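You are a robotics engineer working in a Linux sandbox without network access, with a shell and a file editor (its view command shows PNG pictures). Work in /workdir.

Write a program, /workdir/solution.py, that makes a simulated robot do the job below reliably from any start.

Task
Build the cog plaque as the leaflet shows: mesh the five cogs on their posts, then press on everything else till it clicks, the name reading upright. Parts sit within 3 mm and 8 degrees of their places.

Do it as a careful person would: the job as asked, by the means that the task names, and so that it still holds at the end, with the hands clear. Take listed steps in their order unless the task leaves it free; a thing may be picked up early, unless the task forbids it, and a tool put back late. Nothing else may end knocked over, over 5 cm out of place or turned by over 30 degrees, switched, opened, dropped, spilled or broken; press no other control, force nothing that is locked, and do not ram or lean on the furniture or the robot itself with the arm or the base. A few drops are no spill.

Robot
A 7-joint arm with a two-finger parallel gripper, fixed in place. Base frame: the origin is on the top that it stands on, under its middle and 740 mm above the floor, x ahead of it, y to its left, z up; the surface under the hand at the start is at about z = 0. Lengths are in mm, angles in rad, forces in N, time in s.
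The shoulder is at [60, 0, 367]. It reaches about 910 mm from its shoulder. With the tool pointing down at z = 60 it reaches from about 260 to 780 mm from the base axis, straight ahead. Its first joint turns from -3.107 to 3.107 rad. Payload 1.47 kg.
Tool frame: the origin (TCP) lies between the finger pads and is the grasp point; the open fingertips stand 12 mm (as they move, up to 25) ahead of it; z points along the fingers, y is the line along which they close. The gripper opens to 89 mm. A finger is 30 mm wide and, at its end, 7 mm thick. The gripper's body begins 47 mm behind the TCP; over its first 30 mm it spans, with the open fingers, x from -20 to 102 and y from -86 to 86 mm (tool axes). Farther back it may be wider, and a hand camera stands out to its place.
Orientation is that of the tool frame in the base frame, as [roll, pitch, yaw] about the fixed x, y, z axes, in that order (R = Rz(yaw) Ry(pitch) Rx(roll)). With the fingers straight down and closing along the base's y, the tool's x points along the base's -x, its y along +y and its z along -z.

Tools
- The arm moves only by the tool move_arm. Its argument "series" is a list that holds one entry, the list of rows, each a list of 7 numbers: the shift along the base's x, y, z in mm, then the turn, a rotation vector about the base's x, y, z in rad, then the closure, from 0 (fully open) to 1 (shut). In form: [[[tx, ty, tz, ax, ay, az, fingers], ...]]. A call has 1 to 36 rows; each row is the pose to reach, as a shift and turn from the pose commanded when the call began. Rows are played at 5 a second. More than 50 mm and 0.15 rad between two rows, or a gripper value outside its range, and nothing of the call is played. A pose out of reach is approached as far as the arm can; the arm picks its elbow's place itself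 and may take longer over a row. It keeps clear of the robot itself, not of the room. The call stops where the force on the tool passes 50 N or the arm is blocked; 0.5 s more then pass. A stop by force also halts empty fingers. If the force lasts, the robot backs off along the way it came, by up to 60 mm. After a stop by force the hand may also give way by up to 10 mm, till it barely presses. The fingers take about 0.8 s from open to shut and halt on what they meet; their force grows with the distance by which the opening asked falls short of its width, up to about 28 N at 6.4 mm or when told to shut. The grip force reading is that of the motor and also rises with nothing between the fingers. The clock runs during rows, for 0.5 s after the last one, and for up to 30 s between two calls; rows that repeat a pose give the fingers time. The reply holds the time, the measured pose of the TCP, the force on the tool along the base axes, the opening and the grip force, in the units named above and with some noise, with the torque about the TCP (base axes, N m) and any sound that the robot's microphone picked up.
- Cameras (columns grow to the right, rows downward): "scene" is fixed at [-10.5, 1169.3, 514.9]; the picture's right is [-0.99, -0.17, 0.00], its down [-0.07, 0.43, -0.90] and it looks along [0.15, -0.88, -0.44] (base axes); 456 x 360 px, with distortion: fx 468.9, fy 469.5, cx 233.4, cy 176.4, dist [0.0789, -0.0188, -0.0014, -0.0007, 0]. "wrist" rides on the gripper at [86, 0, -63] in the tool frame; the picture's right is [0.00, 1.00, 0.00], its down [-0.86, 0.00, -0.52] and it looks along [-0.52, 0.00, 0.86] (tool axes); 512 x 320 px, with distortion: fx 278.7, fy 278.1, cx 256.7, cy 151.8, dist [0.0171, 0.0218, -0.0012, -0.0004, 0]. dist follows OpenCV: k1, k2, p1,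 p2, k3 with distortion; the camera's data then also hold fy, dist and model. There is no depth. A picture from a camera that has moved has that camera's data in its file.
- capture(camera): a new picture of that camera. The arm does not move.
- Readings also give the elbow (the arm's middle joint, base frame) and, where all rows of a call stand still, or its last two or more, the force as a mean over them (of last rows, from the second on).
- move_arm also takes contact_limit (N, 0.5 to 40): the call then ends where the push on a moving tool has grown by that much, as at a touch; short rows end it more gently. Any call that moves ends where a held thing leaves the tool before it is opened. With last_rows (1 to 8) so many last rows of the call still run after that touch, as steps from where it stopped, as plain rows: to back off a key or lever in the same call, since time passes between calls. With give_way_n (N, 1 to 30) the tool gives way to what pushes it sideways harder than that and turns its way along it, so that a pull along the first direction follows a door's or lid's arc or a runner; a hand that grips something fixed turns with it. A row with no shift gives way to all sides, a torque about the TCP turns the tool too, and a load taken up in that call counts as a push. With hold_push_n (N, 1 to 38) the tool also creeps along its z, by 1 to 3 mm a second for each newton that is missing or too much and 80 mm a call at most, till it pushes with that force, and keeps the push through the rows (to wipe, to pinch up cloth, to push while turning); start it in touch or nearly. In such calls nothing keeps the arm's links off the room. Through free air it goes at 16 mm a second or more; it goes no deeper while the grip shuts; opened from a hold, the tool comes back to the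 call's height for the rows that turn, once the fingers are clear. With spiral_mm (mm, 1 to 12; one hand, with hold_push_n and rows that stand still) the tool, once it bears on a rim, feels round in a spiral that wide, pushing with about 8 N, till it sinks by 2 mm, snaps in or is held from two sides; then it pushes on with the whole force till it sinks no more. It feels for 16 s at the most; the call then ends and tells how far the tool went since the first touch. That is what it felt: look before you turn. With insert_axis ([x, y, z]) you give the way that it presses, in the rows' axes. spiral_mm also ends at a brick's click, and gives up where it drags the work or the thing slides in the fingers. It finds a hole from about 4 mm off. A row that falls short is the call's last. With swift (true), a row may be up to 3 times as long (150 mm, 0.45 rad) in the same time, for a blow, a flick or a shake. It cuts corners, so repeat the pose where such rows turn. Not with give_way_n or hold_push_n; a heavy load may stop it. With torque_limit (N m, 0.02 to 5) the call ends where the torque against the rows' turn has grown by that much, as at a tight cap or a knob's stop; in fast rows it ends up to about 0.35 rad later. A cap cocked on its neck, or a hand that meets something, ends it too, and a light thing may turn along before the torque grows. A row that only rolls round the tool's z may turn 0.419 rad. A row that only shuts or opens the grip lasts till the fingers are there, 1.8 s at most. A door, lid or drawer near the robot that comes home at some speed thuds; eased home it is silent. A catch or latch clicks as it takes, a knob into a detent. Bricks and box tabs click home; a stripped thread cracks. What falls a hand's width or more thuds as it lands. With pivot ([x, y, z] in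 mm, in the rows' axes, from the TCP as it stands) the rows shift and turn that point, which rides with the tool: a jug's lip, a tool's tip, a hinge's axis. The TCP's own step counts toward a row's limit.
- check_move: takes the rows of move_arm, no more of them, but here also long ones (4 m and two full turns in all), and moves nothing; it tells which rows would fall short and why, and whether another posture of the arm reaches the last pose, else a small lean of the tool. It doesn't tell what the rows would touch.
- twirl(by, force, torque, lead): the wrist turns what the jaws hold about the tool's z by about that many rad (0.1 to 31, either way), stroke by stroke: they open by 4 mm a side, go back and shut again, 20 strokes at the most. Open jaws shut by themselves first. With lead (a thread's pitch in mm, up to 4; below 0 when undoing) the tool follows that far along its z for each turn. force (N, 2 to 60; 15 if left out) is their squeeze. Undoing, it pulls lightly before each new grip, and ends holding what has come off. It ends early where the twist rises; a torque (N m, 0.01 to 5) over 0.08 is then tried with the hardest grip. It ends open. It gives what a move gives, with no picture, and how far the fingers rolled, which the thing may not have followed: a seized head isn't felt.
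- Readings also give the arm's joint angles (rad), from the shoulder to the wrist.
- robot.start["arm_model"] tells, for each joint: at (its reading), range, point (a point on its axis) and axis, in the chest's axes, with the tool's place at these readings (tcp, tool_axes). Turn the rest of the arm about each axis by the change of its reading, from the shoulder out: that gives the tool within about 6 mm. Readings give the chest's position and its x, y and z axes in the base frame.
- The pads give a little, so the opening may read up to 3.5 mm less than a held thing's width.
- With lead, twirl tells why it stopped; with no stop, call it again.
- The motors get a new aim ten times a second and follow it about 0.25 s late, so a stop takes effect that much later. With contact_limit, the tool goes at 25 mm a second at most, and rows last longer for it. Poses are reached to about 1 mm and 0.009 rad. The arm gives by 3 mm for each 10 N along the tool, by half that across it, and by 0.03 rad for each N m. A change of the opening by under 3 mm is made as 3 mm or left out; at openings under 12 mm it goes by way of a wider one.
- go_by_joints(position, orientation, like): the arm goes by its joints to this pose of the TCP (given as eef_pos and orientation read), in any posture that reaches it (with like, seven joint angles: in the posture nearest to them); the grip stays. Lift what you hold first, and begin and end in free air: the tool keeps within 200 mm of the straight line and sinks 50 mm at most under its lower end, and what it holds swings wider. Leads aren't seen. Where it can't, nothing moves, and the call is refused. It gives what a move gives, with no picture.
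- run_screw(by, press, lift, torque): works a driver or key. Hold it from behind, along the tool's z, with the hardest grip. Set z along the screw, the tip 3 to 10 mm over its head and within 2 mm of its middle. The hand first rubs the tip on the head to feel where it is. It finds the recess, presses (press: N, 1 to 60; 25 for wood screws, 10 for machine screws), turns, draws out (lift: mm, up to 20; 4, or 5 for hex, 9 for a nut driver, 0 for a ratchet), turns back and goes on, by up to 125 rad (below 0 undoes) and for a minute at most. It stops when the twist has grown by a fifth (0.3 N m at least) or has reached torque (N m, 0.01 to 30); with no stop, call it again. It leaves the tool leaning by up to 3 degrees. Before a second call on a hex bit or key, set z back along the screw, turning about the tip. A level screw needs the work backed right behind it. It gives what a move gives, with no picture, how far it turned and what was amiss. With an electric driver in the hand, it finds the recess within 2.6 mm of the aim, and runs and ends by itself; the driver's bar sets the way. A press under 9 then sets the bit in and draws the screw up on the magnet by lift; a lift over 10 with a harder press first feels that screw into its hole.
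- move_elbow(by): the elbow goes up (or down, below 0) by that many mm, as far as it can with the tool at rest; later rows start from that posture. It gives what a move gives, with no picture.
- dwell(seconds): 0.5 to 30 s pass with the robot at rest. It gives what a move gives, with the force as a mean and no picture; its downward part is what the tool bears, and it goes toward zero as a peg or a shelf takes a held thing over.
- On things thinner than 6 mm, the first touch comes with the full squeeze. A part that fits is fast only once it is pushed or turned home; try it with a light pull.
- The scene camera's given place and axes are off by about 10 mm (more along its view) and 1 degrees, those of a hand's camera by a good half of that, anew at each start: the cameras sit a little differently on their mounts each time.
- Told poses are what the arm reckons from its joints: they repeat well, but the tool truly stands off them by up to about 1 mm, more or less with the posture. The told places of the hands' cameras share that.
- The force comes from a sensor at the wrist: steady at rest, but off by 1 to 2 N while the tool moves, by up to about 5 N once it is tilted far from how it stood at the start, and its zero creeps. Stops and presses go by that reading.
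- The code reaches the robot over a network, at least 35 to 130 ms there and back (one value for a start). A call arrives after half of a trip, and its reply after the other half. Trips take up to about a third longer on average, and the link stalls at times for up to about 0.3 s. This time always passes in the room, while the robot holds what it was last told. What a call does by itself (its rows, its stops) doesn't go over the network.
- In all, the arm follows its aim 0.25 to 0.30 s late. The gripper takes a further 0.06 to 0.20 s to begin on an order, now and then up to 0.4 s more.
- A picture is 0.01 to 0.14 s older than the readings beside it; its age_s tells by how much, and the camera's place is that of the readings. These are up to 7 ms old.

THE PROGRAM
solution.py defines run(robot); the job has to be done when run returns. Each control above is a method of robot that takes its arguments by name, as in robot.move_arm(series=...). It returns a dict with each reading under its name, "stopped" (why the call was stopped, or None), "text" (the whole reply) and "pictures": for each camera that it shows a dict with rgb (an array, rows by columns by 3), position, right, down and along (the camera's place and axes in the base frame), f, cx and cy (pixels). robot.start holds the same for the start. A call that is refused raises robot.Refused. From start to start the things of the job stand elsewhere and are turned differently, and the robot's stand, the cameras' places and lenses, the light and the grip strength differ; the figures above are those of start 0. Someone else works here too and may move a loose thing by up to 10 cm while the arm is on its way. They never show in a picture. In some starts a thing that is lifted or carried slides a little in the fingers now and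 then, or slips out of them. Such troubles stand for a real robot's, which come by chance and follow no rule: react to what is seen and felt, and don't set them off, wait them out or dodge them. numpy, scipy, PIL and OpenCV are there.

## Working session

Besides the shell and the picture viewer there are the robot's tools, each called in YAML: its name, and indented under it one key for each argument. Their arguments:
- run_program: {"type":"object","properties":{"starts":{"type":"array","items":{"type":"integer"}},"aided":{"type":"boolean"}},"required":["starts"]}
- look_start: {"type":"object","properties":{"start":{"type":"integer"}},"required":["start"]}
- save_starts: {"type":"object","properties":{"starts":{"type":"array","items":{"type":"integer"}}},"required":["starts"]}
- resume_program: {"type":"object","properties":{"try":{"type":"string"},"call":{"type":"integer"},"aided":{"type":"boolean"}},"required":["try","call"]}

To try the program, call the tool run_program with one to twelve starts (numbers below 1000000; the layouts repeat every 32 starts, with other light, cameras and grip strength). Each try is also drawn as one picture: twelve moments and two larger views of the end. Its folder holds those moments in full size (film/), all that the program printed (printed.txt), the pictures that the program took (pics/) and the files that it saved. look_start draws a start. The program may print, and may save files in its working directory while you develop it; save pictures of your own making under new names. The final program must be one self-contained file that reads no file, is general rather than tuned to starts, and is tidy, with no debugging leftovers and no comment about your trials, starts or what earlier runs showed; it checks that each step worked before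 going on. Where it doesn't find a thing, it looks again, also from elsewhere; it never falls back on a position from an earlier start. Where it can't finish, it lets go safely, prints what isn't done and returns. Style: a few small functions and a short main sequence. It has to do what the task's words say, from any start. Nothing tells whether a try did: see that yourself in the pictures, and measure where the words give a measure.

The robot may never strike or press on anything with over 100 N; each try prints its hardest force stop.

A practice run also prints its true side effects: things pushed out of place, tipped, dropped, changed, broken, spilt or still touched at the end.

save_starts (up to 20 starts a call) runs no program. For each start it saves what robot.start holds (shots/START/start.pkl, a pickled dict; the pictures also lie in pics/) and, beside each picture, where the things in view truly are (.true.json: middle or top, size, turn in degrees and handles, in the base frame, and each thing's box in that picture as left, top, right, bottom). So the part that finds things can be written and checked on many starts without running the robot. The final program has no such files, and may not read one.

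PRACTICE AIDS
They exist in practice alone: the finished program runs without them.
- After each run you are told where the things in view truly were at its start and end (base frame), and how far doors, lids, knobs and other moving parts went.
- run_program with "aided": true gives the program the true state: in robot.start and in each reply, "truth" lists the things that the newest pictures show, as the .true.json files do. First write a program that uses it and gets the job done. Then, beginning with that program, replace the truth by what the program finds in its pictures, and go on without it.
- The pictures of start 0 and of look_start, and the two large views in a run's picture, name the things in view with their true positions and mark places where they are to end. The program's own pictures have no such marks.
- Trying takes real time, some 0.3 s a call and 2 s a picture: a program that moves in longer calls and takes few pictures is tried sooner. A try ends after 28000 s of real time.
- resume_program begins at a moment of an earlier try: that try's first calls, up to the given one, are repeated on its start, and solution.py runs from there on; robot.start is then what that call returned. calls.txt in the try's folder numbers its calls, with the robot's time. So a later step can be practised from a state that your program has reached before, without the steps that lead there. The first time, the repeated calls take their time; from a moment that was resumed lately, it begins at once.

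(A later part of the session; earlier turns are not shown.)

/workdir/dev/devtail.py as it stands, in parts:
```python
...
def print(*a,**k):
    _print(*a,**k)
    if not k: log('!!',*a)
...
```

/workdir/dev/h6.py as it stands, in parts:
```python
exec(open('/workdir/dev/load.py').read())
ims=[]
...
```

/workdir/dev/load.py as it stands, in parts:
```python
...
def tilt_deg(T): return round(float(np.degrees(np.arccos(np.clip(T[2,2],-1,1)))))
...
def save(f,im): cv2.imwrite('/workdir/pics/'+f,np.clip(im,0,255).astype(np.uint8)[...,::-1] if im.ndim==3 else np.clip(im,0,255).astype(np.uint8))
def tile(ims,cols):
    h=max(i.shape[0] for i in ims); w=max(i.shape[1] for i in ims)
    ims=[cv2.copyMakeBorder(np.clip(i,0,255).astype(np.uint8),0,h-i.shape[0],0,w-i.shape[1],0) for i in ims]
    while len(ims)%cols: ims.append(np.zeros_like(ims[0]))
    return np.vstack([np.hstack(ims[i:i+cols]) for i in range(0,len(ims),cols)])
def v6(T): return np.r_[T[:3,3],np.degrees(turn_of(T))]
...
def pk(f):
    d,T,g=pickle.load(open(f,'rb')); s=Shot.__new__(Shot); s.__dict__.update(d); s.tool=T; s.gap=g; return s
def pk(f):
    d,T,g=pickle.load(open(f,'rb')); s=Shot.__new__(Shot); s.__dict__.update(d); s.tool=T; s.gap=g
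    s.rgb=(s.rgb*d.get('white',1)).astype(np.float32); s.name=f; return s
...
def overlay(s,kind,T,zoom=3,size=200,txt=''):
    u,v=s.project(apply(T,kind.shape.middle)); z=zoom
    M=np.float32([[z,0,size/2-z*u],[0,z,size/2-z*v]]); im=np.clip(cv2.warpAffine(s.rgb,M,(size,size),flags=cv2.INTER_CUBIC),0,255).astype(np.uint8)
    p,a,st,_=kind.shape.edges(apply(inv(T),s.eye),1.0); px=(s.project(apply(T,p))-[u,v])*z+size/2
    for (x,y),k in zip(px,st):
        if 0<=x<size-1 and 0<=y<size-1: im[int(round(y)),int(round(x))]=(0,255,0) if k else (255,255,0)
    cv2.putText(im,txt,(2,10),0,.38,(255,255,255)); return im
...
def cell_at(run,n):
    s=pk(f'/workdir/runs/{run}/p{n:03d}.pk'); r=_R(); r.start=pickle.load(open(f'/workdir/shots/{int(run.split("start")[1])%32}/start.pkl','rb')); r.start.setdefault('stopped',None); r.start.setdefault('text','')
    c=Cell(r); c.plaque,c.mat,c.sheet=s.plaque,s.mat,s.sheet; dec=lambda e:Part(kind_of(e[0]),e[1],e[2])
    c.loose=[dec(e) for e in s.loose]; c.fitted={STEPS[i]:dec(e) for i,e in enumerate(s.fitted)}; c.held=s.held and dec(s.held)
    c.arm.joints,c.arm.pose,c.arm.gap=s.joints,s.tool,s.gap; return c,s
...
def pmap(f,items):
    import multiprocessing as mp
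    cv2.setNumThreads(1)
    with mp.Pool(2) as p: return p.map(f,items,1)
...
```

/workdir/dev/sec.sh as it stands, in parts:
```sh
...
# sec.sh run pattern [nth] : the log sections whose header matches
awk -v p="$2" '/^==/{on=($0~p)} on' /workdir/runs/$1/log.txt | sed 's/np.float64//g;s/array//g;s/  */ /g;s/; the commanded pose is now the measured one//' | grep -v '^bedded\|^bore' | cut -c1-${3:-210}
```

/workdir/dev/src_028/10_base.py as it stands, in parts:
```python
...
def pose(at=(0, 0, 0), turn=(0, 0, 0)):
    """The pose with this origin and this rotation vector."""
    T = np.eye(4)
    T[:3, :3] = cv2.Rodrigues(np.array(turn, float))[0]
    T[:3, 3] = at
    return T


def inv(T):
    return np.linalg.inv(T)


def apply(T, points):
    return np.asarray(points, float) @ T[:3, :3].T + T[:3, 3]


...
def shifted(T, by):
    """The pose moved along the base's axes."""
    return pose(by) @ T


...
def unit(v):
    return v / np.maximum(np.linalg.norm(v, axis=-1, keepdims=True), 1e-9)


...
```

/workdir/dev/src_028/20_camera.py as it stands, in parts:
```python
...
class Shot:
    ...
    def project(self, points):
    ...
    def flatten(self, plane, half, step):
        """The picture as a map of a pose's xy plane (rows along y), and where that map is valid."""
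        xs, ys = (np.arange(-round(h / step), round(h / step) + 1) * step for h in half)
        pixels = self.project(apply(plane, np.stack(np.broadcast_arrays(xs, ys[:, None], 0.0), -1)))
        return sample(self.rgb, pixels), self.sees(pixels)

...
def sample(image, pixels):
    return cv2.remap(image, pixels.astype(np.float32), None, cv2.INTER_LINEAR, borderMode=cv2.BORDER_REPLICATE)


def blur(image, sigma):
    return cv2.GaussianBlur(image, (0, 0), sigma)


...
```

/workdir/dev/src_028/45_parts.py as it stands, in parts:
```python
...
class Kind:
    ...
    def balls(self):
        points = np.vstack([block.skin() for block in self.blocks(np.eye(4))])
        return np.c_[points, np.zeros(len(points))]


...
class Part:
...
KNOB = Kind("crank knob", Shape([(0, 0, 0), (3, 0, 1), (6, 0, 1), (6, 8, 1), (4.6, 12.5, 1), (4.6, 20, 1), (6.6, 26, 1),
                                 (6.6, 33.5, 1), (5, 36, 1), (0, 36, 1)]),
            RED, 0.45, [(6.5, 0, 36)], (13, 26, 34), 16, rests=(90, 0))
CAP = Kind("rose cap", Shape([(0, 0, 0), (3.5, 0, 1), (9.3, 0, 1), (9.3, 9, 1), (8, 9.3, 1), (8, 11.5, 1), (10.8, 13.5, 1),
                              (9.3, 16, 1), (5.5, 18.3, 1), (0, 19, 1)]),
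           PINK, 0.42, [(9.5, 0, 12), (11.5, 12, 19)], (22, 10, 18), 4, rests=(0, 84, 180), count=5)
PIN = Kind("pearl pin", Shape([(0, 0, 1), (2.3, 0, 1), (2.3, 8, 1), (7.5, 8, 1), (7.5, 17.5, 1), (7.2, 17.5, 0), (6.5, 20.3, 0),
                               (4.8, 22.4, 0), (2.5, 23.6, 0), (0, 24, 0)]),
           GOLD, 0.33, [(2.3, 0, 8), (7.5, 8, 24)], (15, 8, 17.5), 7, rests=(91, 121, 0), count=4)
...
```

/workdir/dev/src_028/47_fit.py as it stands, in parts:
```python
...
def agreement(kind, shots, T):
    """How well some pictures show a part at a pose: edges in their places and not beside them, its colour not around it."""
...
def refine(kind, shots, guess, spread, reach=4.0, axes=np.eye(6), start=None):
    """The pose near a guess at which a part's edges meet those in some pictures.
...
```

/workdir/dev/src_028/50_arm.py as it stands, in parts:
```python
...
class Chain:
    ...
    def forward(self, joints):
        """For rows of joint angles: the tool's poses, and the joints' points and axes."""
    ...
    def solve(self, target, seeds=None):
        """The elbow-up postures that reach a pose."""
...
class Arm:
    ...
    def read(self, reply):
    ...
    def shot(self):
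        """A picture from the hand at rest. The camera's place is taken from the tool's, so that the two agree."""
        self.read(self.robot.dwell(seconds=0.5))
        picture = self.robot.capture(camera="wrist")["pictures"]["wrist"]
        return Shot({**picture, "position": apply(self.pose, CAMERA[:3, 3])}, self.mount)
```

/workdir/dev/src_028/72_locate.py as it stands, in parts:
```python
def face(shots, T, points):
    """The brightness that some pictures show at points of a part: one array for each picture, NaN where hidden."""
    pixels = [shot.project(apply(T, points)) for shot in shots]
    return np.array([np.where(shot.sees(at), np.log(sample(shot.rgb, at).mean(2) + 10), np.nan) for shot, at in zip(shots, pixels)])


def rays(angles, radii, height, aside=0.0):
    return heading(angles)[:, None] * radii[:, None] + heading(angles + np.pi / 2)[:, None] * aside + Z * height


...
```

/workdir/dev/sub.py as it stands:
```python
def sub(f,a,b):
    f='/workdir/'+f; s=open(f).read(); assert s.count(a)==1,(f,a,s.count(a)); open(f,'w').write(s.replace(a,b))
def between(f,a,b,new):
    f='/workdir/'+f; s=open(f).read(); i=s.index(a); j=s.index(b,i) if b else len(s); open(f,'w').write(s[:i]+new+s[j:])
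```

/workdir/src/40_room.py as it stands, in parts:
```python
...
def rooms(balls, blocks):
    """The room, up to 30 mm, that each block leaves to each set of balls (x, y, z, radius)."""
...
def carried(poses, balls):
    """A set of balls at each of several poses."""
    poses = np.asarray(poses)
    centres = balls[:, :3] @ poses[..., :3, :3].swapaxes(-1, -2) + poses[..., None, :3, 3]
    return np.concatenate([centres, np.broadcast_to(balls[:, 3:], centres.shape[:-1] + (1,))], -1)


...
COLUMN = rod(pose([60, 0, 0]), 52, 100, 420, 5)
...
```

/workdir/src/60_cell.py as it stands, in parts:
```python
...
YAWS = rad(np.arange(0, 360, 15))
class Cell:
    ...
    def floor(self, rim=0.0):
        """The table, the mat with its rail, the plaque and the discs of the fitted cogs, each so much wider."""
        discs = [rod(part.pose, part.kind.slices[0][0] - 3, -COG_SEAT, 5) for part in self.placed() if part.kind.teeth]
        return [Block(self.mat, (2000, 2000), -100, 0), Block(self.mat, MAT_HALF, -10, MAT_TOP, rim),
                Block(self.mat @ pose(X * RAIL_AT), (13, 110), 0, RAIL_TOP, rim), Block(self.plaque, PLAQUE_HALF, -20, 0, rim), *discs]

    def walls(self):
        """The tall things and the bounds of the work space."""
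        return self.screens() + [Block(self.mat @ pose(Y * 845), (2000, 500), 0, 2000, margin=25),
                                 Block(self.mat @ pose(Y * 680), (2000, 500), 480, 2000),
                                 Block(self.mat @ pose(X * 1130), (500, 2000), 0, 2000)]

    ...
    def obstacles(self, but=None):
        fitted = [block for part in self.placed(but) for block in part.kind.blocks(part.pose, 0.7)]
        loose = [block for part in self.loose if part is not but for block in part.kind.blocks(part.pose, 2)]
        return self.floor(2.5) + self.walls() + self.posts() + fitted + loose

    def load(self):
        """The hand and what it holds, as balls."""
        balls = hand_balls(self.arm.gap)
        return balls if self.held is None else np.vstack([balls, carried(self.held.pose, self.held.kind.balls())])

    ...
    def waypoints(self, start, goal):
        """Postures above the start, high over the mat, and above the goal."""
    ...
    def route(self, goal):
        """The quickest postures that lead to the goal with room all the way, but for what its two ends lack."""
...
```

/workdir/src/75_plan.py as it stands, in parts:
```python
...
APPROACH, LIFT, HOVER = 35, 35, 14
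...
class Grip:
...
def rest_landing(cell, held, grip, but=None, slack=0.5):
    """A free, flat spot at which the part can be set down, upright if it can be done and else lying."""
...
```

View /workdir/pics/h1.png

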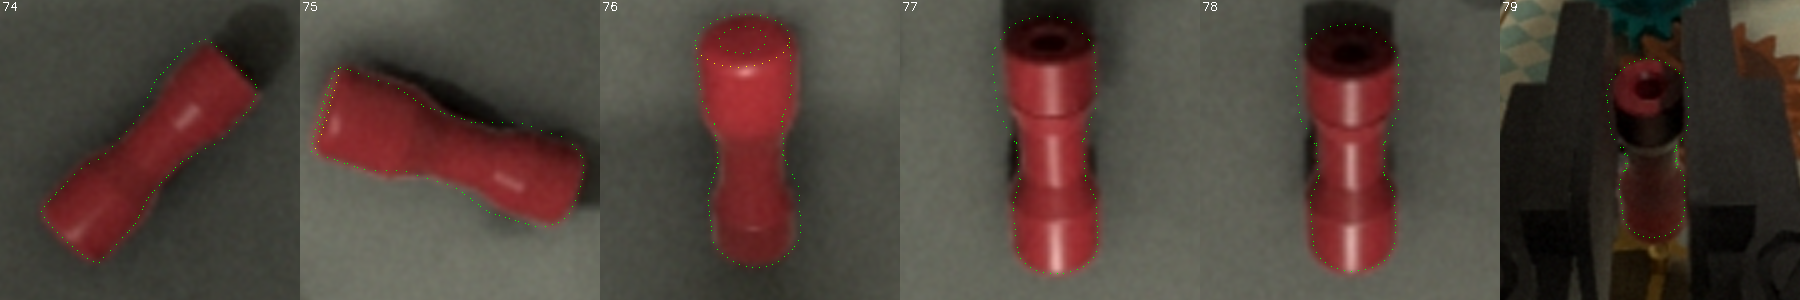

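```bash
cd /workdir; cat > dev/kn_make.py <<'E'
exec(open('/workdir/dev/load.py').read())
import re
cases=[]
for f in sorted(glob.glob('/workdir/runs/02[5-9]*/log.txt')):
    run=f.split('/')[-2]; L=open(f).read().split('\n'); head=''; k=0
    for i,l in enumerate(L):
        if l.startswith('=='): head=l
        if 'knob' in head and l.startswith('examine') and L[i+1].startswith('bore'):
            n=int(l.split()[1]); side=n+1+(L[i-1].startswith(f'examine {n} '))
            try: nxt=pk(f'/workdir/runs/{run}/p{side+3:03d}.pk')
            except Exception: continue
            P=[e[1] for e in nxt.loose if 'knob' in e[0]]
            if P and k<3: cases.append((run,[n,side,side+1,side+2],P[0])); k+=1
pickle.dump(cases,open('/workdir/dev/kn.pk','wb')); print(len(cases))
E
python3 dev/kn_make.py; cat > dev/kn_t.py <<'E'
exec(open('/workdir/dev/load.py').read())
def log(*a): pass
cases=pickle.load(open('/workdir/dev/kn.pk','rb'))
def bore(shot,T):
    rgb,valid=shot.flatten(T,(8,8),0.5)
    red=np.log(blur(rgb,1.0)[...,0]+6)
    return red,valid
def one(case):
    run,ns,P=case; shots=[pk(f'/workdir/runs/{run}/p{n:03d}.pk') for n in ns]
    middle = pose(KNOB.shape.middle); ends = [P, P @ middle @ pose(turn=X * np.pi) @ inv(middle)]
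    ends=[refine(KNOB,shots,T,[3,3,3,.15,.15,.2],2) for T in ends]
    ag=[agreement(KNOB,shots,T) for T in ends]; ims=[]; ms=[]
    for T in ends:
        s=max(shots,key=lambda s:unit(T[:3,3]-s.eye)@T[:3,2]); sq=unit(T[:3,3]-s.eye)@T[:3,2]
        rgb,valid=s.flatten(T,(9,9),0.2); im=np.ascontiguousarray(np.clip(rgb*1.6,0,255).astype(np.uint8))
        best=-9
        for dx,dy in product(np.arange(-2,2.1,.5),repeat=2):
            C=T@pose([dx,dy,0]); px=lambda r:np.log(sample(s.rgb,s.project(apply(C,rays(YAWS,np.array(r),0))))[...,0]+6)
            inner=px([0.5,1,1.5]).mean(); rim=px([3.5,4,4.5]).max(1)
            best=max(best,np.percentile(rim,10)-inner)
        ms.append(best); cv2.putText(im,f'{best:.2f}',(0,10),0,.38,(255,255,255)); cv2.putText(im,f'{sq:.2f} a{ag[len(ims)]:.2f}',(0,86),0,.35,(255,255,0)); ims.append(im)
    return np.hstack(ims+[np.zeros((ims[0].shape[0],8,3),np.uint8)]),ag,ms
R=pmap(one,cases)
save('h1.png',tile([r[0] for r in R],9))
print([ (c[0][4:],c[1][0]) for c,r in zip(cases,R) if r[1][0]<r[1][1] or r[2][0]<r[2][1]])
E
python3 dev/kn_t.py
```

```text
72
[('start40', 51), ('start40', 76), ('start41', 45), ('start39', 45), ('start39', 52), ('start46', 45), ('start52', 45), ('start59', 45), ('start64', 74), ('start64', 84), ('start64', 90), ('start84', 45), ('start84', 115)]
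```

View /workdir/pics/h1.png

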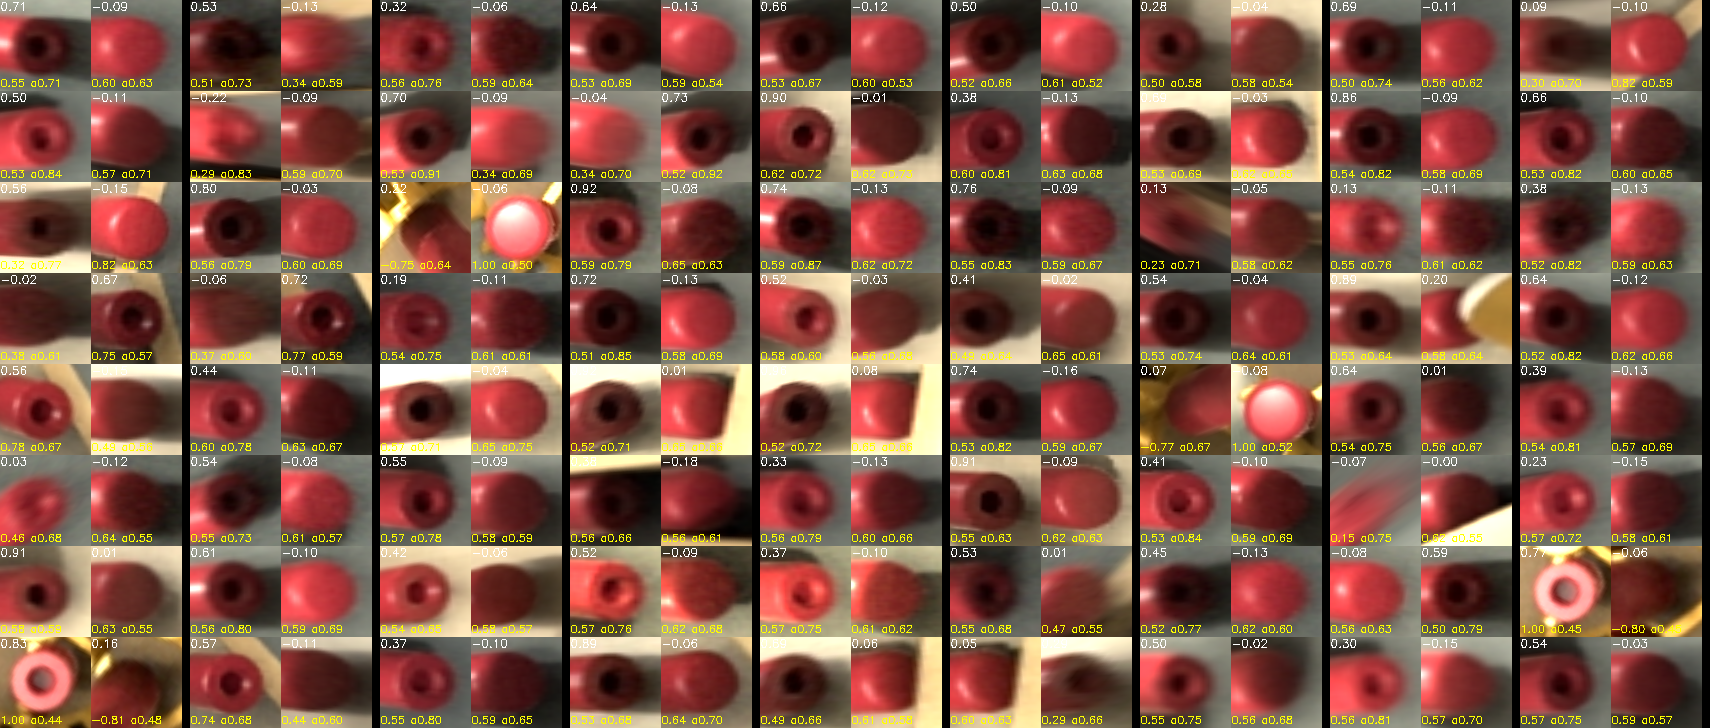

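```bash
cd /workdir; cat > dev/ed3.py <<'E'
exec(open('/workdir/dev/sub.py').read())
between('src/72_locate.py','def foot_first','def oriented','''def bore(shots, T):
    """How much the picture that best faces the knob's foot speaks for a dark bore there, or against it."""
    shot = max(shots, key=lambda shot: unit(T[:3, 3] - shot.eye) @ T[:3, 2])
    offsets = np.arange(-2, 2.1, 0.5)
    rings = rays(YAWS, np.array([0.5, 1, 1.5, 3.5, 4, 4.5]), 0)
    light = np.array([face([shot], T, rings + [x, y, 0])[0] for x, y in product(offsets, offsets)])
    contrast = np.percentile(light[..., 3:].max(2), 10, axis=1) - light[..., :3].mean((1, 2))
    return np.nan_to_num(contrast.max() - 0.1) * (unit(T[:3, 3] - shot.eye) @ T[:3, 2] > 0.3)


def foot_first(shots, T):
    """The knob's pose, turned end for end if its outline and its bore say so."""
    middle = pose(KNOB.shape.middle)
    ends = [refine(KNOB, shots, end, [3, 3, 3, 0.15, 0.15, 0.2], 2) for end in (T, T @ middle @ pose(turn=X * np.pi) @ inv(middle))]
    log("bore", [(round(float(bore(shots, end)), 2), round(float(agreement(KNOB, shots, end)), 2)) for end in ends])
    return max(ends, key=lambda end: bore(shots, end) + 2 * agreement(KNOB, shots, end))


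''')
E
python3 dev/ed3.py; cat > dev/kn_t2.py <<'E'
exec(open('/workdir/dev/load.py').read())
cases=pickle.load(open('/workdir/dev/kn.pk','rb'))
def one(case):
    global log
    out=[]; log=lambda *a: out.append(a[1])
    run,ns,P=case; shots=[pk(f'/workdir/runs/{run}/p{n:03d}.pk') for n in ns]; foot_first(shots,P); (b0,a0),(b1,a1)=out[0]
    return b0+2*a0-b1-2*a1,out[0]
R=pmap(one,cases)
for k,(c,r) in enumerate(zip(cases,R)):
    if r[0]<0.35: print(k//9+1,k%9+1,c[0],c[1][0],round(r[0],2),r[1])
E
python3 dev/kn_t2.py
```

```text
2 4 025_start40 76 -1.15 [(-0.03, 0.7), (0.68, 0.92)]
3 7 025_start51 45 0.25 [(0.0, 0.71), (-0.07, 0.62)]
4 1 028_start39 45 -0.44 [(-0.0, 0.61), (0.52, 0.57)]
4 2 028_start39 52 -0.68 [(-0.15, 0.6), (0.55, 0.59)]
7 8 029_start64 74 -0.89 [(-0.04, 0.63), (0.53, 0.79)]
8 6 029_start84 115 -0.08 [(-0.02, 0.63), (0.0, 0.66)]
```

```bash
cd /workdir; cat > dev/h7.py <<'E'
exec(open('/workdir/dev/load.py').read())
for n in (49,56):
    c,s=cell_at('029_start84',n); part=[p for p in c.loose if p.kind is KNOB][0]
    T=s.tool@pose(Z*APPROACH); L=shifted(T,Z*LIFT); j=c.arm.chain.solve(L,s.joints)[0]
    print('tool',v6(T),T[:3,2],T[:3,0],'joints',j)
    c.loose.remove(part); c.held=Part(KNOB,inv(T)@part.pose); c.arm.joints=j; c.arm.pose=L; c.arm.gap=12.8
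    g=Grip(inv(c.held.pose),13,25,0,(),n==56); end,goal=rest_landing(c,c.held,g); print('goal',goal,end[:3,3])
    blocks=c.obstacles(); things=[b for b in blocks if b is not COLUMN]
    r=rooms(carried(L[None],c.load()),blocks)[:,0]; r2=rooms(c.arm.chain.balls([j]),things)[:,0]
    print('hand',[(k,round(v)) for k,v in enumerate(r) if v<22],'arm',[(k,round(v)) for k,v in enumerate(r2) if v<22], len(c.floor()),len(c.walls()))
    a,b,d=c.waypoints(j,goal); print(len(a),len(b),len(d))
    for q in a:
        tr=np.linspace(j,q,8); P=c.arm.chain.forward(tr)[0]
        print(P[-1][:3,3]-L[:3,3],rooms(carried(P,c.load()),blocks).min(0).round(),rooms(c.arm.chain.balls(tr),things).min(0).round())
    try: print(c.route(goal))
    except Trouble as e: print(e)
E
python3 dev/h7.py; grep -n "" runs/029_start84/calls.txt | awk -F'[: ]+' '$0~/ (39[5-9]|40[0-9])\.[0-9] /' | cut -c1-150 | head -20
```

```text
tool [ 430.6     8.82   25.9  -179.58  -11.78    0.  ] [-0.  0. -1.] [ 0.99  0.13 -0.  ] joints [ 0.    0.34  0.02  2.59 -0.02  0.21 -0.09]
goal [1.15 0.67 0.   1.93 0.   0.54 1.15] [292.49 483.85  13.07]
hand [(13, 10)] arm [] 9 8
10 6 10
[-0.01 -0.04 50.01] [10. 10. 10. 10. 10. 10. 10. 10.] [30. 30. 30. 30. 30. 30. 30. 30.]
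[ -0.   0. 120.] [10. 10. 10. 10. 11. 14. 18. 11.] [30. 30. 30. 30. 30. 30. 30. 30.]
[ -0.   0. 200.] [ 10.  10.  10.  11.  13. -14. -29. -21.] [30. 30. 30. 30. 27. 10.  6. 15.]
[-49.99  -1.22  60.  ] [10. 10. 10. 12. 17. 22. 29. 30.] [30. 30. 30. 30. 30. 30. 30. 30.]
[-79.98  -1.95 119.93] [10. 10. 14. 23. 30. 30. 30. 30.] [30. 30. 30. 30. 30. 30. 30. 30.]
[ 79.96   1.94 120.01] [ 10.  10.   9.   9.   4.  -7. -16. -24.] [30. 30. 30. 30. 30. 22. 12.  1.]
[ 99.92   2.47 199.92] [ 10.  10.  10.  -3. -17. -29. -42. -76.] [ 30.  30.  30.  27.  11. -12. -45. -79.]
[-70.03  -0.08  15.02] [10.  9.  9. 11. 15. 19. 20. 23.] [30. 30. 30. 30. 30. 30. 30. 30.]
[-130.01   -0.22   69.94] [10. 10. 17. 30. 30. 30. 30. 30.] [30. 30. 30. 30. 30. 30. 30. 30.]
[80.    0.14 40.  ] [ 10.  10.  10.  10.   6.  -2. -13. -24.] [30. 30. 30. 30. 30. 30. 30. 24.]
[[ 0.02 -0.32  0.02  3.05  0.02  0.41 -0.11]
 [ 1.15  0.67  0.    1.93  0.    0.54  1.15]]
tool [421.95   7.77  29.38 176.41  16.36 -23.07] [-0.25 -0.05 -0.97] [ 0.95  0.18 -0.26] joints [ 0.03  0.39  0.01  2.4  -0.07  0.61 -0.09]
goal [ 1.2   0.66  0.    1.96 -0.52  0.53 -1.33] [260.67 497.89  13.07]
hand [(13, 3)] arm [] 9 8
10 6 10
[-0.06  0.01 49.97] [3. 3. 3. 3. 3. 3. 3. 3.] [30. 30. 30. 30. 30. 30. 30. 30.]
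[ -0.05   0.02 119.97] [3. 3. 3. 3. 3. 4. 6. 9.] [30. 30. 30. 27. 23. 23. 14. -2.]
[ -0.06   0.02 199.93] [  3.   3.   4.   4.   5. -13. -42. -71.] [ 30.  30.  21.  14.   2. -25. -47. -40.]
[-50.03  -1.08  59.97] [ 3.  3.  3.  4.  5.  9. 15. 22.] [30. 30. 30. 30. 30. 30. 30. 30.]
[-80.03  -1.75 119.95] [ 3.  3.  4. 10. 21. 30. 30. 30.] [30. 30. 30. 30. 30. 30. 30. 30.]
[ 79.93   1.78 119.97] [  3.   3.   3.   3.  -1. -12. -21. -29.] [ 30.  29.  22.   5. -11. -26. -39. -45.]
[ 99.9    2.23 199.95] [  3.   3.   3.  -7. -22. -34. -43. -71.] [ 30.  25.   4. -20. -39. -47. -62. -95.]
[-70.07  -0.09  15.  ] [ 3.  3.  3.  3.  4.  7. 13. 20.] [30. 30. 30. 30. 30. 30. 30. 30.]
[-130.05   -0.2    69.96] [ 3.  3.  5. 16. 30. 30. 30. 30.] [30. 30. 30. 30. 30. 30. 30. 30.]
[79.95  0.16 39.97] [  3.   3.   3.   2.  -4.  -8. -19. -29.] [ 30.  29.  21.  13.   5.  -3. -10. -17.]
there is no free way
260:260 395.1 s move_arm
261:261 396.3 s move_arm
262:262 398.3 s move_arm
263:263 402.2 s move_arm
264:264 403.2 s move_arm
265:265 404.6 s move_arm
```

```bash
cd /workdir; grep -n "^==\|^!!\|^??\|^at " runs/029_start88/log.txt | sed 's/  */ /g' | cut -c1-150 | sed -n '14,75p'
```

```text
73:at [ 325.8 -245.1 15.7] tilt 0 yaw -1.0 key [ 0. -240.6] [-0. -0. 29.] 22 34 direct err [-0.2 -0.1 0.7] tilt 0/0
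79:== rose cap (-24.6, 33) 455.7
82:at [633.7 360.9 15.6] tilt 0 yaw -8.9 key [ 0. -240.6] [ 0. 0. 29.] 22 34 direct err [ 0.7 -1.1 0.6] tilt 0/0
85:?? t 478.1 [657.7 201. 104.8] gap 0.0 the held thing left the tool; the commanded pose is now the measured one []
86:!! Trying again: the move was stopped: the held thing left the tool; the commanded pose is now the measured one.
87:== rose cap (-24.6, 33) 480.6
90:at [345.7 -12.3 15.6] tilt 0 yaw 2.5 key [ 0. -240.6] [ 0. -0. 29.] 22 34 direct err [-0.3 -1.3 0.6] tilt 0/0
92:!! Trying again: the rose cap is no longer where it was seen.
93:== rose cap (-24.6, 33) 500.9
96:at [387.9 229.2 9.6] tilt 0 yaw -4.1 key [ 0. -240.6] [ 0. -0. 29.] 22 34 direct err [-0.1 -0.8 0.6] tilt 0/0
102:== rose cap (6.8, 5) 540.7
105:at [373.1 176.3 9.6] tilt 0 yaw 1.4 key [ 0. -238.4] [ 0. -0. 31.] 22 34 direct err [ 0.1 -0.7 0.6] tilt 0/0
111:== rose cap (42.3, 31.8) 576.7
114:at [686.7 258.3 17.6] tilt 47 yaw 13.1 key [ 45. -219.7] [-18.9 -0. 28.9] 22 34 direct err [ 2.7 -0.7 0.6] tilt 47/123
117:!! Trying again: the fingers did not get round the rose cap.
118:== rose cap (42.3, 31.8) 599.5
121:at [255.9 -0.6 15.6] tilt 0 yaw -9.6 key [ -15. -229.4] [ 8.6 -0. 31.1] 22 34 direct err [-0.1 -0.6 0.6] tilt 0/0
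127:== rose cap (77.6, 9.3) 649.3
130:at [675. 256.9 18.9] tilt 4 yaw 10.8 key [ 0. -240.6] [ 0. 0. 29.] 22 34 direct err [ 1. -0.1 3.9] tilt 4/171
133:!! Trying again: the fingers did not get round the rose cap.
134:== rose cap (77.6, 9.3) 674.4
137:at [673.6 255.6 15.7] tilt 0 yaw 11.7 key [ 0. -240.6] [-0. 0. 29.] 22 34 direct err [ 0.6 -1.4 0.7] tilt 0/171
140:!! Trying again: the fingers did not get round the rose cap.
141:== rose cap (77.6, 9.3) 698.7
144:!! Trying again: the rose cap cannot be gripped.
145:== rose cap (77.6, 9.3) 707.6
148:at [674.6 256.2 15.7] tilt 0 yaw 0.3 key [ 0. -240.6] [-0. -0. 29.] 22 34 direct err [ 0.6 -0.8 0.7] tilt 0/171
151:!! Trying again: the fingers did not get round the rose cap.
152:== rose cap (77.6, 9.3) 762.6
155:at [675.1 256.8 18.1] tilt 11 yaw 1.6 key [ 0. -240.6] [ 0. 0. 29.] 22 34 direct err [ 0.1 -1.2 3.1] tilt 11/173
158:!! Trying again: the fingers did not get round the rose cap.
159:== rose cap (77.6, 9.3) 786.5
162:at [672. 256.3 17.8] tilt 19 yaw 11.6 key [ -15. -229.4] [ 8.6 0. 31.1] 22 34 direct err [-0. -1.7 2.8] tilt 19/173
165:!! Trying again: the fingers did not get round the rose cap.
166:== rose cap (77.6, 9.3) 811.2
169:at [670.9 258.4 17.9] tilt 11 yaw 10.2 key [ -15. -229.4] [ 8.6 0. 31.1] 22 34 direct err [-0.1 -0.6 2.9] tilt 11/173
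172:!! Trying again: the fingers did not get round the rose cap.
173:== rose cap (77.6, 9.3) 836.7
176:at [672.1 259.2 15.7] tilt 0 yaw 2.7 key [ 0. -240.6] [ 0. -0. 29.] 22 34 direct err [ 1.1 -0.8 0.7] tilt 0/171
179:!! Trying again: the fingers did not get round the rose cap.
180:== rose cap (77.6, 9.3) 861.8
183:!! Trying again: the rose cap cannot be gripped.
184:== rose cap (77.6, 9.3) 868.3
187:at [671.3 259.4 17.6] tilt 16 yaw -1.9 key [ 15. -229.4] [-8.6 -0. 31.1] 22 34 direct err [ 0.3 -0.6 2.6] tilt 16/173
193:!! Trying again: the rose cap has slipped out.
194:!! The rose cap could not be fitted.
195:== pearl pin (-116, -70) 959.3
198:at [ 292.8 -213.8 13.7] tilt 91 yaw -38.9 key [37.5 0. 0. ] [ 3.3 8.6 19.4] 21 33 loose err [-0.2 0.2 -0.3] tilt 91/91
202:== pearl pin (-116, -70) 1005.8
205:at [627.3 233.3 13.7] tilt 91 yaw -67.6 key [ 84. -124.9] [-24.7 0. 22. ] 15 27 direct err [ 0.3 -0.7 0.7] tilt 91/91
215:== pearl pin (-116, 70) 1073.4
218:at [317.2 -51.3 15.9] tilt 121 yaw 48.0 key [ 136. -169.] [-17.9 -0. 11.5] 15 27 stage err [ 0.2 -1.3 1.9] tilt 121/91
222:?? t 1112.1 [537.5 52.2 160.7] gap 0.0 stopped in row 4: the held thing left the tool; the commanded pose is now the measured one ['heard: thud']
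223:!! Trying again: the move was stopped: stopped in row 4: the held thing left the tool; the commanded pose is now the measured one.
224:== pearl pin (-116, 70) 1114.6
229:at [ 355.8 -149.8 13.7] tilt 91 yaw -168.2 key [ 84. -124.9] [-24.7 -0. 22. ] 15 27 direct err [-0.2 -0.8 -0.3] tilt 91/91
235:== pearl pin (116, 70) 1186.2
238:at [ 536. -167.3 7.7] tilt 91 yaw -103.7 key [ 45. 0. -11.] [ 5.7 9.1 23.8] 21 33 loose err [ 0. -0.3 -0.3] tilt 91/91
240:!! Trying again: the pearl pin is no longer where it was seen.
241:== pearl pin (116, 70) 1225.9
244:!! Trying again: the pearl pin cannot be gripped.
245:== pearl pin (116, 70) 1235.4
```

```bash
cd /workdir; sed -n '127,133p;149,151p;188,193p;236,260p' runs/029_start88/log.txt | sed 's/  */ /g;s/np.float64//g' | cut -c1-150; cat > dev/h8.py <<'E'
exec(open('/workdir/dev/load.py').read())
import re
L=open('/workdir/runs/029_start88/log.txt').read().split('\n')
n1=int(L[127].split()[1]); n2=int(L[235].split()[1]); ims=[]
c,s=cell_at('029_start88',n1+2); part=[p for p in c.loose if p.kind is CAP][-1]
for n in (n1,n1+1,n1+2): ims.append(overlay(pk(f'/workdir/runs/029_start88/p{n:03d}.pk'),CAP,part.pose,4,300,str(n)))
c,s=cell_at('029_start88',n2+2); part=[p for p in c.loose if p.kind is PIN][-1]
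for n in (n2,n2+1,n2+2): ims.append(overlay(pk(f'/workdir/runs/029_start88/p{n:03d}.pk'),PIN,part.pose,2,300,str(n)))
save('h1.png',tile(ims,6))
E
python3 dev/h8.py; sed -n '100,200p' src/47_fit.py
```

```text
== rose cap (77.6, 9.3) 649.3
examine 81 [(0.92), (0.45)] tilt 4
bedded [(0.57, 4), (0.57, 0)]
at [675. 256.9 18.9] tilt 4 yaw 10.8 key [ 0. -240.6] [ 0. 0. 29.] 22 34 direct err [ 1. -0.1 3.9] tilt 4/171
last look 83 0.55 [-1.8 0.8 -0. ] err [-0.8 0.6 3.9] tilt 4/171
short 1.0 shut t 671.6 [673.2 255.4 39.3] F [-0.1 0.2 0.6] gap 18.8 28.1 
!! Trying again: the fingers did not get round the rose cap.
last look 91 0.37 [0.1 0.7 0.1] err [ 0.7 -0.1 0.8] tilt 0/171
short 1.8 shut t 759.8 [675. 257.3 37.1] F [-0.5 0. 1.7] gap 18.8 28.0 
!! Trying again: the fingers did not get round the rose cap.
last look 108 0.41 [1.1 1.2 0.1] err [1.5 0.6 2.7] tilt 16/173
short 0.8 shut t 918.4 [679.4 263.9 40.3] F [-0.5 -0. 0. ] gap 20.0 27.6 
in hand 109 [47] [ 0.3 1.1 -0.1] [ 0.1 1.2 -0.3] err [ 0.6 -1.6 3.3] tilt 1/160
marks [0.4 0.6 0.8 0.8 1.3 0.6 0.7]
engage beside 11.7 above -0.9 [-11.4 -2.7 -7.9 -0.4 0.7 -0.5] t 945.6 [441.5 47.7 74.6] F [-1.3 -0.2 4.7] gap 19.2 28.1 ['the tool went since the firs
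!! Trying again: the rose cap has slipped out.
examine 131 [(0.62), (0.59)] tilt 86
bedded [(0.47, 85), (0.56, 91), (0.31, 121)]
at [ 536. -167.3 7.7] tilt 91 yaw -103.7 key [ 45. 0. -11.] [ 5.7 9.1 23.8] 21 33 loose err [ 0. -0.3 -0.3] tilt 91/91
last look 133 0.0 [0. 0. 0.] err [ -47. -141.3 -4.3] tilt 91/180
!! Trying again: the pearl pin is no longer where it was seen.
== pearl pin (116, 70) 1225.9
examine 134 [(0.7), (0.35)] tilt 177
bedded [(0.41, 176)]
!! Trying again: the pearl pin cannot be gripped.
== pearl pin (116, 70) 1235.4
examine 136 [(0.62), (0.57)] tilt 86
bedded [(0.47, 86), (0.55, 91), (0.3, 121)]
at [ 535.6 -167.1 7.7] tilt 91 yaw -98.3 key [ 45. 0. -11.] [ 5.7 9.1 23.8] 21 33 loose err [-0.4 -0.1 -0.3] tilt 91/91
last look 138 0.0 [0. 0. 0.] err [ -47.4 -141.1 -4.3] tilt 91/180
!! Trying again: the pearl pin is no longer where it was seen.
== pearl pin (116, 70) 1302.1
examine 139 [(0.7), (0.48)] tilt 174
bedded [(0.45, 174)]
!! Trying again: the pearl pin cannot be gripped.
== pearl pin (116, 70) 1310.7
examine 141 [(0.61), (0.59)] tilt 86
bedded [(0.47, 85), (0.55, 91), (0.31, 121)]
at [ 535.7 -167.1 7.7] tilt 91 yaw -39.5 key [ 45. 0. -11.] [ 5.7 9.1 23.7] 21 33 loose err [-0.3 -0.1 -0.3] tilt 91/91
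last look 143 0.0 [0. 0. 0.] err [ -47.3 -141.1 -4.3] tilt 91/180
!! Trying again: the pearl pin is no longer where it was seen.
    """A pose, lowered onto the floor under its middle. A pin can only stand upright in a hole."""
    level = ground(apply(T, [kind.shape.middle]), floor)[0] - PIN_SHANK * (kind is PIN and T[2, 2] > 0.9)
    return shifted(T, Z * (level - apply(T, kind.shape.points)[:, 2].min()))


def resting(kind, at, yaw, tilt, floor):
    """A part's pose when it lies this way on the floor, with its middle over a place."""
    return laid(kind, pose([at[0], at[1], 0], Z * yaw) @ pose(turn=Y * tilt) @ pose(-kind.shape.middle), floor)


def leanings(kind, T, floor):
    """Other poses, near a level one, in which a part may lie on or across an edge of the floor."""
    middle = apply(T, kind.shape.middle)
    points = apply(T, kind.shape.skin) - middle
    levels = ground(middle + 1.3 * points, floor)
    if np.ptp(levels) < 1:
        return []
    downhill = unit((levels.mean() - levels) @ points * [1, 1, 0])
    turns = np.array([pose(turn=np.cross(Z, downhill) * angle) for angle in rad(np.arange(0, 38, 2))])
    turned, found = points @ turns[:, :3, :3].swapaxes(1, 2), [T]
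    for at in (middle - 2.5 * downhill, middle + 2.5 * downhill):
        heights = (ground((at + turned).reshape(-1, 3), floor).reshape(len(turns), -1) - turned[..., 2]).max(1)
        for k in np.flatnonzero(heights[:-1] == ndimage.minimum_filter1d(heights, 7)[:-1])[:2]:
            option = pose([at[0], at[1], heights[k]]) @ turns[k] @ pose(-middle) @ T
            if all(abs(option[2, 3] - other[2, 3]) > 2 or np.linalg.norm(option[:3, 2] - other[:3, 2]) > 0.1 for other in found):
                found.append(option)
    return found[1:]


def slid(T, kind, shot, spot):
    """A part's pose, moved sideways onto the line from the camera to a spot."""
    middle, ray = apply(T, kind.shape.middle), spot - shot.eye
    return shifted(T, shot.eye + ray * (middle[2] - shot.eye[2]) / ray[2] - middle)


def recognise(kind, shots, spot, floor, hints=()):
    """The best score and pose for a part that the first of some pictures shows at a spot, or that is near a hinted pose."""
    guesses = list(hints)
    for tilt in rad(kind.rests):
        period = np.pi if kind is NAME else 2 * np.pi / max(kind.teeth, 1)
        turns = 4 if kind.teeth else 8 if kind is NAME else 12 if 0.1 < tilt < 3 else 1
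        long_way = 11 * X if kind is NAME else 11 * Z if kind is KNOB and tilt else None
        for yaw in np.arange(turns) * period / turns:
            T = slid(resting(kind, spot, yaw, tilt, floor), kind, shots[0], spot)
            guesses += [T] + ([] if long_way is None else [T @ pose(long_way), T @ pose(-long_way)])
            guesses += [] if tilt or kind is PIN else [slid(other, kind, shots[0], spot) for other in leanings(kind, T, floor)]
    fits = [refine(kind, shots, guess, [8, 8, 2.5, 0.12, 0.12, 0.4]) for guess in guesses]
    return max(((agreement(kind, shots, T), T) for T in fits), key=lambda both: both[0])


def sightings(shot, plane, half, kind, step=1.5):
    """Spots on a plane at which a picture may show a part of a kind: by its colour, its teeth or its round rim."""
    rgb, valid = shot.flatten(plane, half, step)
    radius, maps = kind.shape.radii.max(), []
    if kind is not DIAL:
        tint = (likeness(rgb, kind.colour) * valid).astype(np.float32)
        faint = {GREY: 0.06, PURPLE: 0.04}.get(kind.colour, 0.1)
        maps.append((blur(tint, 0.5 * radius / step) - blur(tint, 1.5 * radius / step), faint))
    if kind.teeth or kind is DIAL:
        grey = np.sqrt(blur(rgb.mean(2), 0.6) + 6)
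        slope = cv2.Sobel(grey, cv2.CV_32F, 1, 0) + 1j * cv2.Sobel(grey, cv2.CV_32F, 0, 1)
        grain = slope ** 2 / (abs(slope) ** 2 + 6) * valid
        cells = np.arange(-28, 29) * step
        around = cells + 1j * cells[:, None]
        ring = np.exp(-0.5 * ((abs(around) - radius + (3 if kind.teeth else 1)) / 1.8) ** 2)
        ring = ring / ring.sum() * np.exp(2j * np.angle(around)) * (-1 if kind.teeth else 1)
        maps.append((sum(cv2.filter2D(part(grain).astype(np.float32), -1, part(ring)) for part in (np.real, np.imag)), 0.13))
    for score, least in maps:
        rows, columns = np.nonzero((score == ndimage.maximum_filter(score, int(2 * radius / step))) & (score > least) & valid)
        for k in np.argsort(-score[rows, columns])[:kind.count + 3]:
            yield apply(plane, [*((np.array([columns[k], rows[k]]) - np.array(score.shape[::-1]) // 2) * step), 0])
```

View /workdir/pics/h1.png

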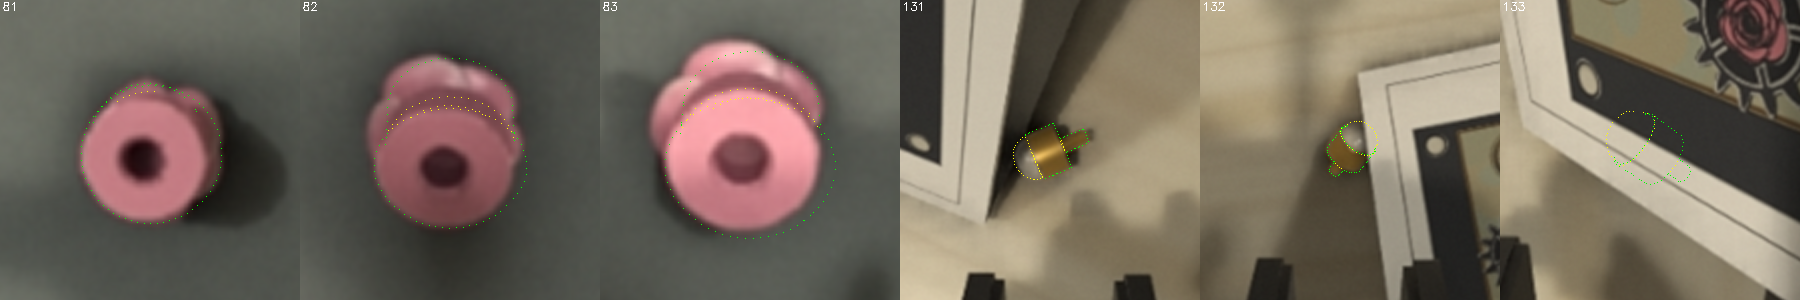

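```bash
cd /workdir; cat > dev/cp_make.py <<'E'
exec(open('/workdir/dev/load.py').read())
cases=[]
for f in sorted(glob.glob('/workdir/runs/02[89]*/log.txt')):
    run=f.split('/')[-2]; L=open(f).read().split('\n'); head=''
    for i,l in enumerate(L):
        if l.startswith('=='): head=l
        if 'rose' in head and l.startswith('examine') and L[i+1].startswith('bedded'):
            n=int(l.split()[1]); side=n+1+(L[i-1].startswith(f'examine {n} '))
            try: nxt=pk(f'/workdir/runs/{run}/p{side+1:03d}.pk')
            except Exception: continue
            if not nxt.loose or 'rose' not in nxt.loose[-1][0]: continue
            P=nxt.loose[-1][1]; m=apply(P,CAP.shape.middle); s=pk(f'/workdir/runs/{run}/p{n:03d}.pk')
            ts=[t for t in s.truth if 'rose' in t['name']]
            if not ts: continue
            t=min(ts,key=lambda t:np.linalg.norm(m-t['centre']))
            if np.linalg.norm(m-t['centre'])<8: cases.append((run,[n,side],P,t['tilt']))
pickle.dump(cases,open('/workdir/dev/cp.pk','wb')); print(len(cases)); print([(c[0][9:],c[1][0],tilt_deg(c[2]),c[3]) for c in cases if c[3]>20])
E
python3 dev/cp_make.py; cat > dev/cp_t.py <<'E'
exec(open('/workdir/dev/load.py').read())
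cases=pickle.load(open('/workdir/dev/cp.pk','rb'))
def one(case):
    run,ns,P,tilt=case; shots=[pk(f'/workdir/runs/{run}/p{n:03d}.pk') for n in ns]
    middle = pose(CAP.shape.middle); ends = [P, P @ middle @ pose(turn=X * np.pi) @ inv(middle)]
    ends=[refine(CAP,shots,T,[3,3,3,.15,.15,.2],2) for T in ends]; out=[]
    for T in ends:
        s=max(shots,key=lambda s:unit(T[:3,3]-s.eye)@T[:3,2]); sq=unit(T[:3,3]-s.eye)@T[:3,2]
        offsets=np.arange(-2,2.1,.5); rings=rays(YAWS,np.array([.5,1,1.5,4.5,5.5,6.5]),0)
        light=np.array([face([s],T,rings+[x,y,0])[0] for x,y in product(offsets,offsets)])
        con=np.percentile(light[...,3:].max(2),10,axis=1)-light[...,:3].mean((1,2)); sd=light[...,3:].std((1,2))
        out.append((tilt_deg(T),sq,agreement(CAP,shots,T),np.nanmax(con),np.nanmin(sd),np.nanmax(con-4*sd)))
    return out
R=pmap(one,cases); A=np.array(R); tl=np.array([c[3] for c in cases])
up=tl<20; print('upright',up.sum()); 
for nm,v in (('a0-a1',A[up,0,2]-A[up,1,2]),('con',A[up,1,3]),('sd',A[up,1,4]),('both',A[up,1,5])): print(nm,np.nanpercentile(v,[0,5,50,95,100]))
for c,r in zip(cases,A):
    if c[3]>20: print(c[0][9:],c[1][0],c[3],r[0],r[1])
E
python3 dev/cp_t.py
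```

```text
141
[('46', 72, 19, 23), ('53', 73, 84, 85), ('56', 75, 84, 82), ('56', 79, 84, 82), ('56', 82, 84, 84), ('61', 69, 30, 25), ('64', 152, 84, 81), ('64', 156, 84, 84), ('88', 74, 47, 123), ('88', 81, 4, 171), ('88', 84, 0, 171), ('88', 87, 180, 171), ('88', 89, 0, 171), ('88', 92, 11, 173), ('88', 95, 19, 173), ('88', 98, 11, 173), ('88', 101, 0, 171), ('88', 104, 180, 173), ('88', 106, 16, 173), ('88', 192, 0, 171), ('88', 195, 0, 171), ('88', 198, 0, 171), ('88', 203, 0, 171), ('88', 209, 4, 171), ('88', 212, 0, 171), ('88', 218, 0, 173), ('88', 224, 0, 173), ('88', 227, 0, 173), ('88', 230, 11, 171)]
upright 112
a0-a1 [0.01 0.12 0.2  0.25 0.28]
con [-0.02  0.1   0.21  0.38  0.49]
sd [0.08 0.09 0.13 0.18 0.26]
both [-0.93 -0.63 -0.36 -0.09  0.03]
46 72 23 [20.   -0.9   0.61  0.26  0.2  -0.57] [168.     0.99   0.42   0.26   0.18  -0.59]
53 73 85 [86.   -0.08  0.67 -0.3   0.2  -1.12] [90.    0.37  0.43  0.16  0.15 -0.46]
56 75 82 [80.    0.09  0.52  0.05  0.03 -0.13] [97.   -0.05  0.34  0.08  0.17 -0.62]
56 79 82 [82.   -0.23  0.7  -0.1   0.06 -0.35] [93.    0.58  0.4   0.11  0.16 -0.66]
56 82 84 [83.   -0.04  0.68 -0.19  0.2  -1.05] [92.    0.49  0.42 -0.05  0.18 -0.84]
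61 69 25 [28.   -0.85  0.5   0.34  0.15 -0.29] [146.     0.8    0.33   0.24   0.11  -0.3 ]
64 152 81 [89.   -0.16  0.53 -0.16  0.09 -0.55] [82.    0.07  0.35  0.04  0.16 -0.68]
64 156 84 [83.   -0.27  0.65 -0.1   0.06 -0.33] [93.    0.25  0.38 -0.05  0.15 -0.71]
88 74 123 [38.   -0.72  0.52  0.02  0.18 -0.7 ] [124.     0.5    0.6    0.46   0.04   0.28]
88 81 171 [ 4.   -0.78  0.69  0.11  0.13 -0.49] [171.     0.97   0.66   1.62   0.03   1.45]
88 84 171 [ 4.   -0.78  0.73  0.13  0.13 -0.48] [170.     0.99   0.65   0.7    0.12   0.14]
88 87 171 [173.     0.99   0.69   0.7    0.07   0.25] [ 5.   -0.85  0.74  0.08  0.21 -0.8 ]
88 89 171 [ 4.   -0.79  0.71  0.12  0.13 -0.54] [171.     0.99   0.63   0.69   0.1    0.16]
88 92 173 [11.   -0.81  0.77  0.13  0.09 -0.38] [173.     0.99   0.62   0.63   0.12   0.03]
88 95 173 [19.   -0.86  0.77  0.06  0.35 -1.32] [174.     0.99   0.69   1.38   0.12   0.85]
88 98 173 [12.   -0.81  0.77  0.08  0.09 -0.43] [174.     0.99   0.62   0.62   0.13   0.02]
88 101 171 [10.   -0.8   0.77  0.16  0.1  -0.43] [172.     0.99   0.67   0.67   0.09   0.15]
88 104 173 [174.     0.99   0.64   0.65   0.11   0.09] [13.   -0.86  0.76  0.14  0.09 -0.37]
88 106 173 [18.   -0.89  0.77  0.07  0.1  -0.39] [173.     0.99   0.65   0.64   0.12   0.06]
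88 192 171 [ 5.   -0.77  0.74  0.13  0.14 -0.6 ] [171.     0.99   0.7    0.79   0.02   0.48]
88 195 171 [ 5.   -0.78  0.75  0.1   0.14 -0.59] [171.     1.     0.69   0.75   0.02   0.47]
88 198 171 [ 8.   -0.74  0.77  0.08  0.14 -0.57] [171.     1.     0.71   0.74   0.02   0.48]
88 203 171 [19.   -0.61  0.69  0.1   0.09 -0.41] [173.     1.     0.68   0.89   0.08   0.49]
88 209 171 [ 4.   -0.85  0.72  0.01  0.17 -0.66] [172.     0.98   0.69   0.8    0.06   0.31]
88 212 171 [11.   -0.78  0.66  0.06  0.17 -0.69] [171.     0.98   0.67   0.66   0.13  -0.03]
88 218 173 [ 6.   -0.77  0.73  0.06  0.14 -0.52] [174.     1.     0.67   0.99   0.05   0.64]
88 224 173 [12.   -0.71  0.73  0.06  0.3  -1.16] [177.     1.     0.62   1.23   0.03   0.88]
88 227 173 [ 7.   -0.87  0.67  0.11  0.14 -0.55] [175.     1.     0.6    1.04   0.1    0.56]
88 230 171 [11.   -0.72  0.71  0.    0.39 -1.57] [176.     1.     0.58   1.03   0.11   0.53]
```

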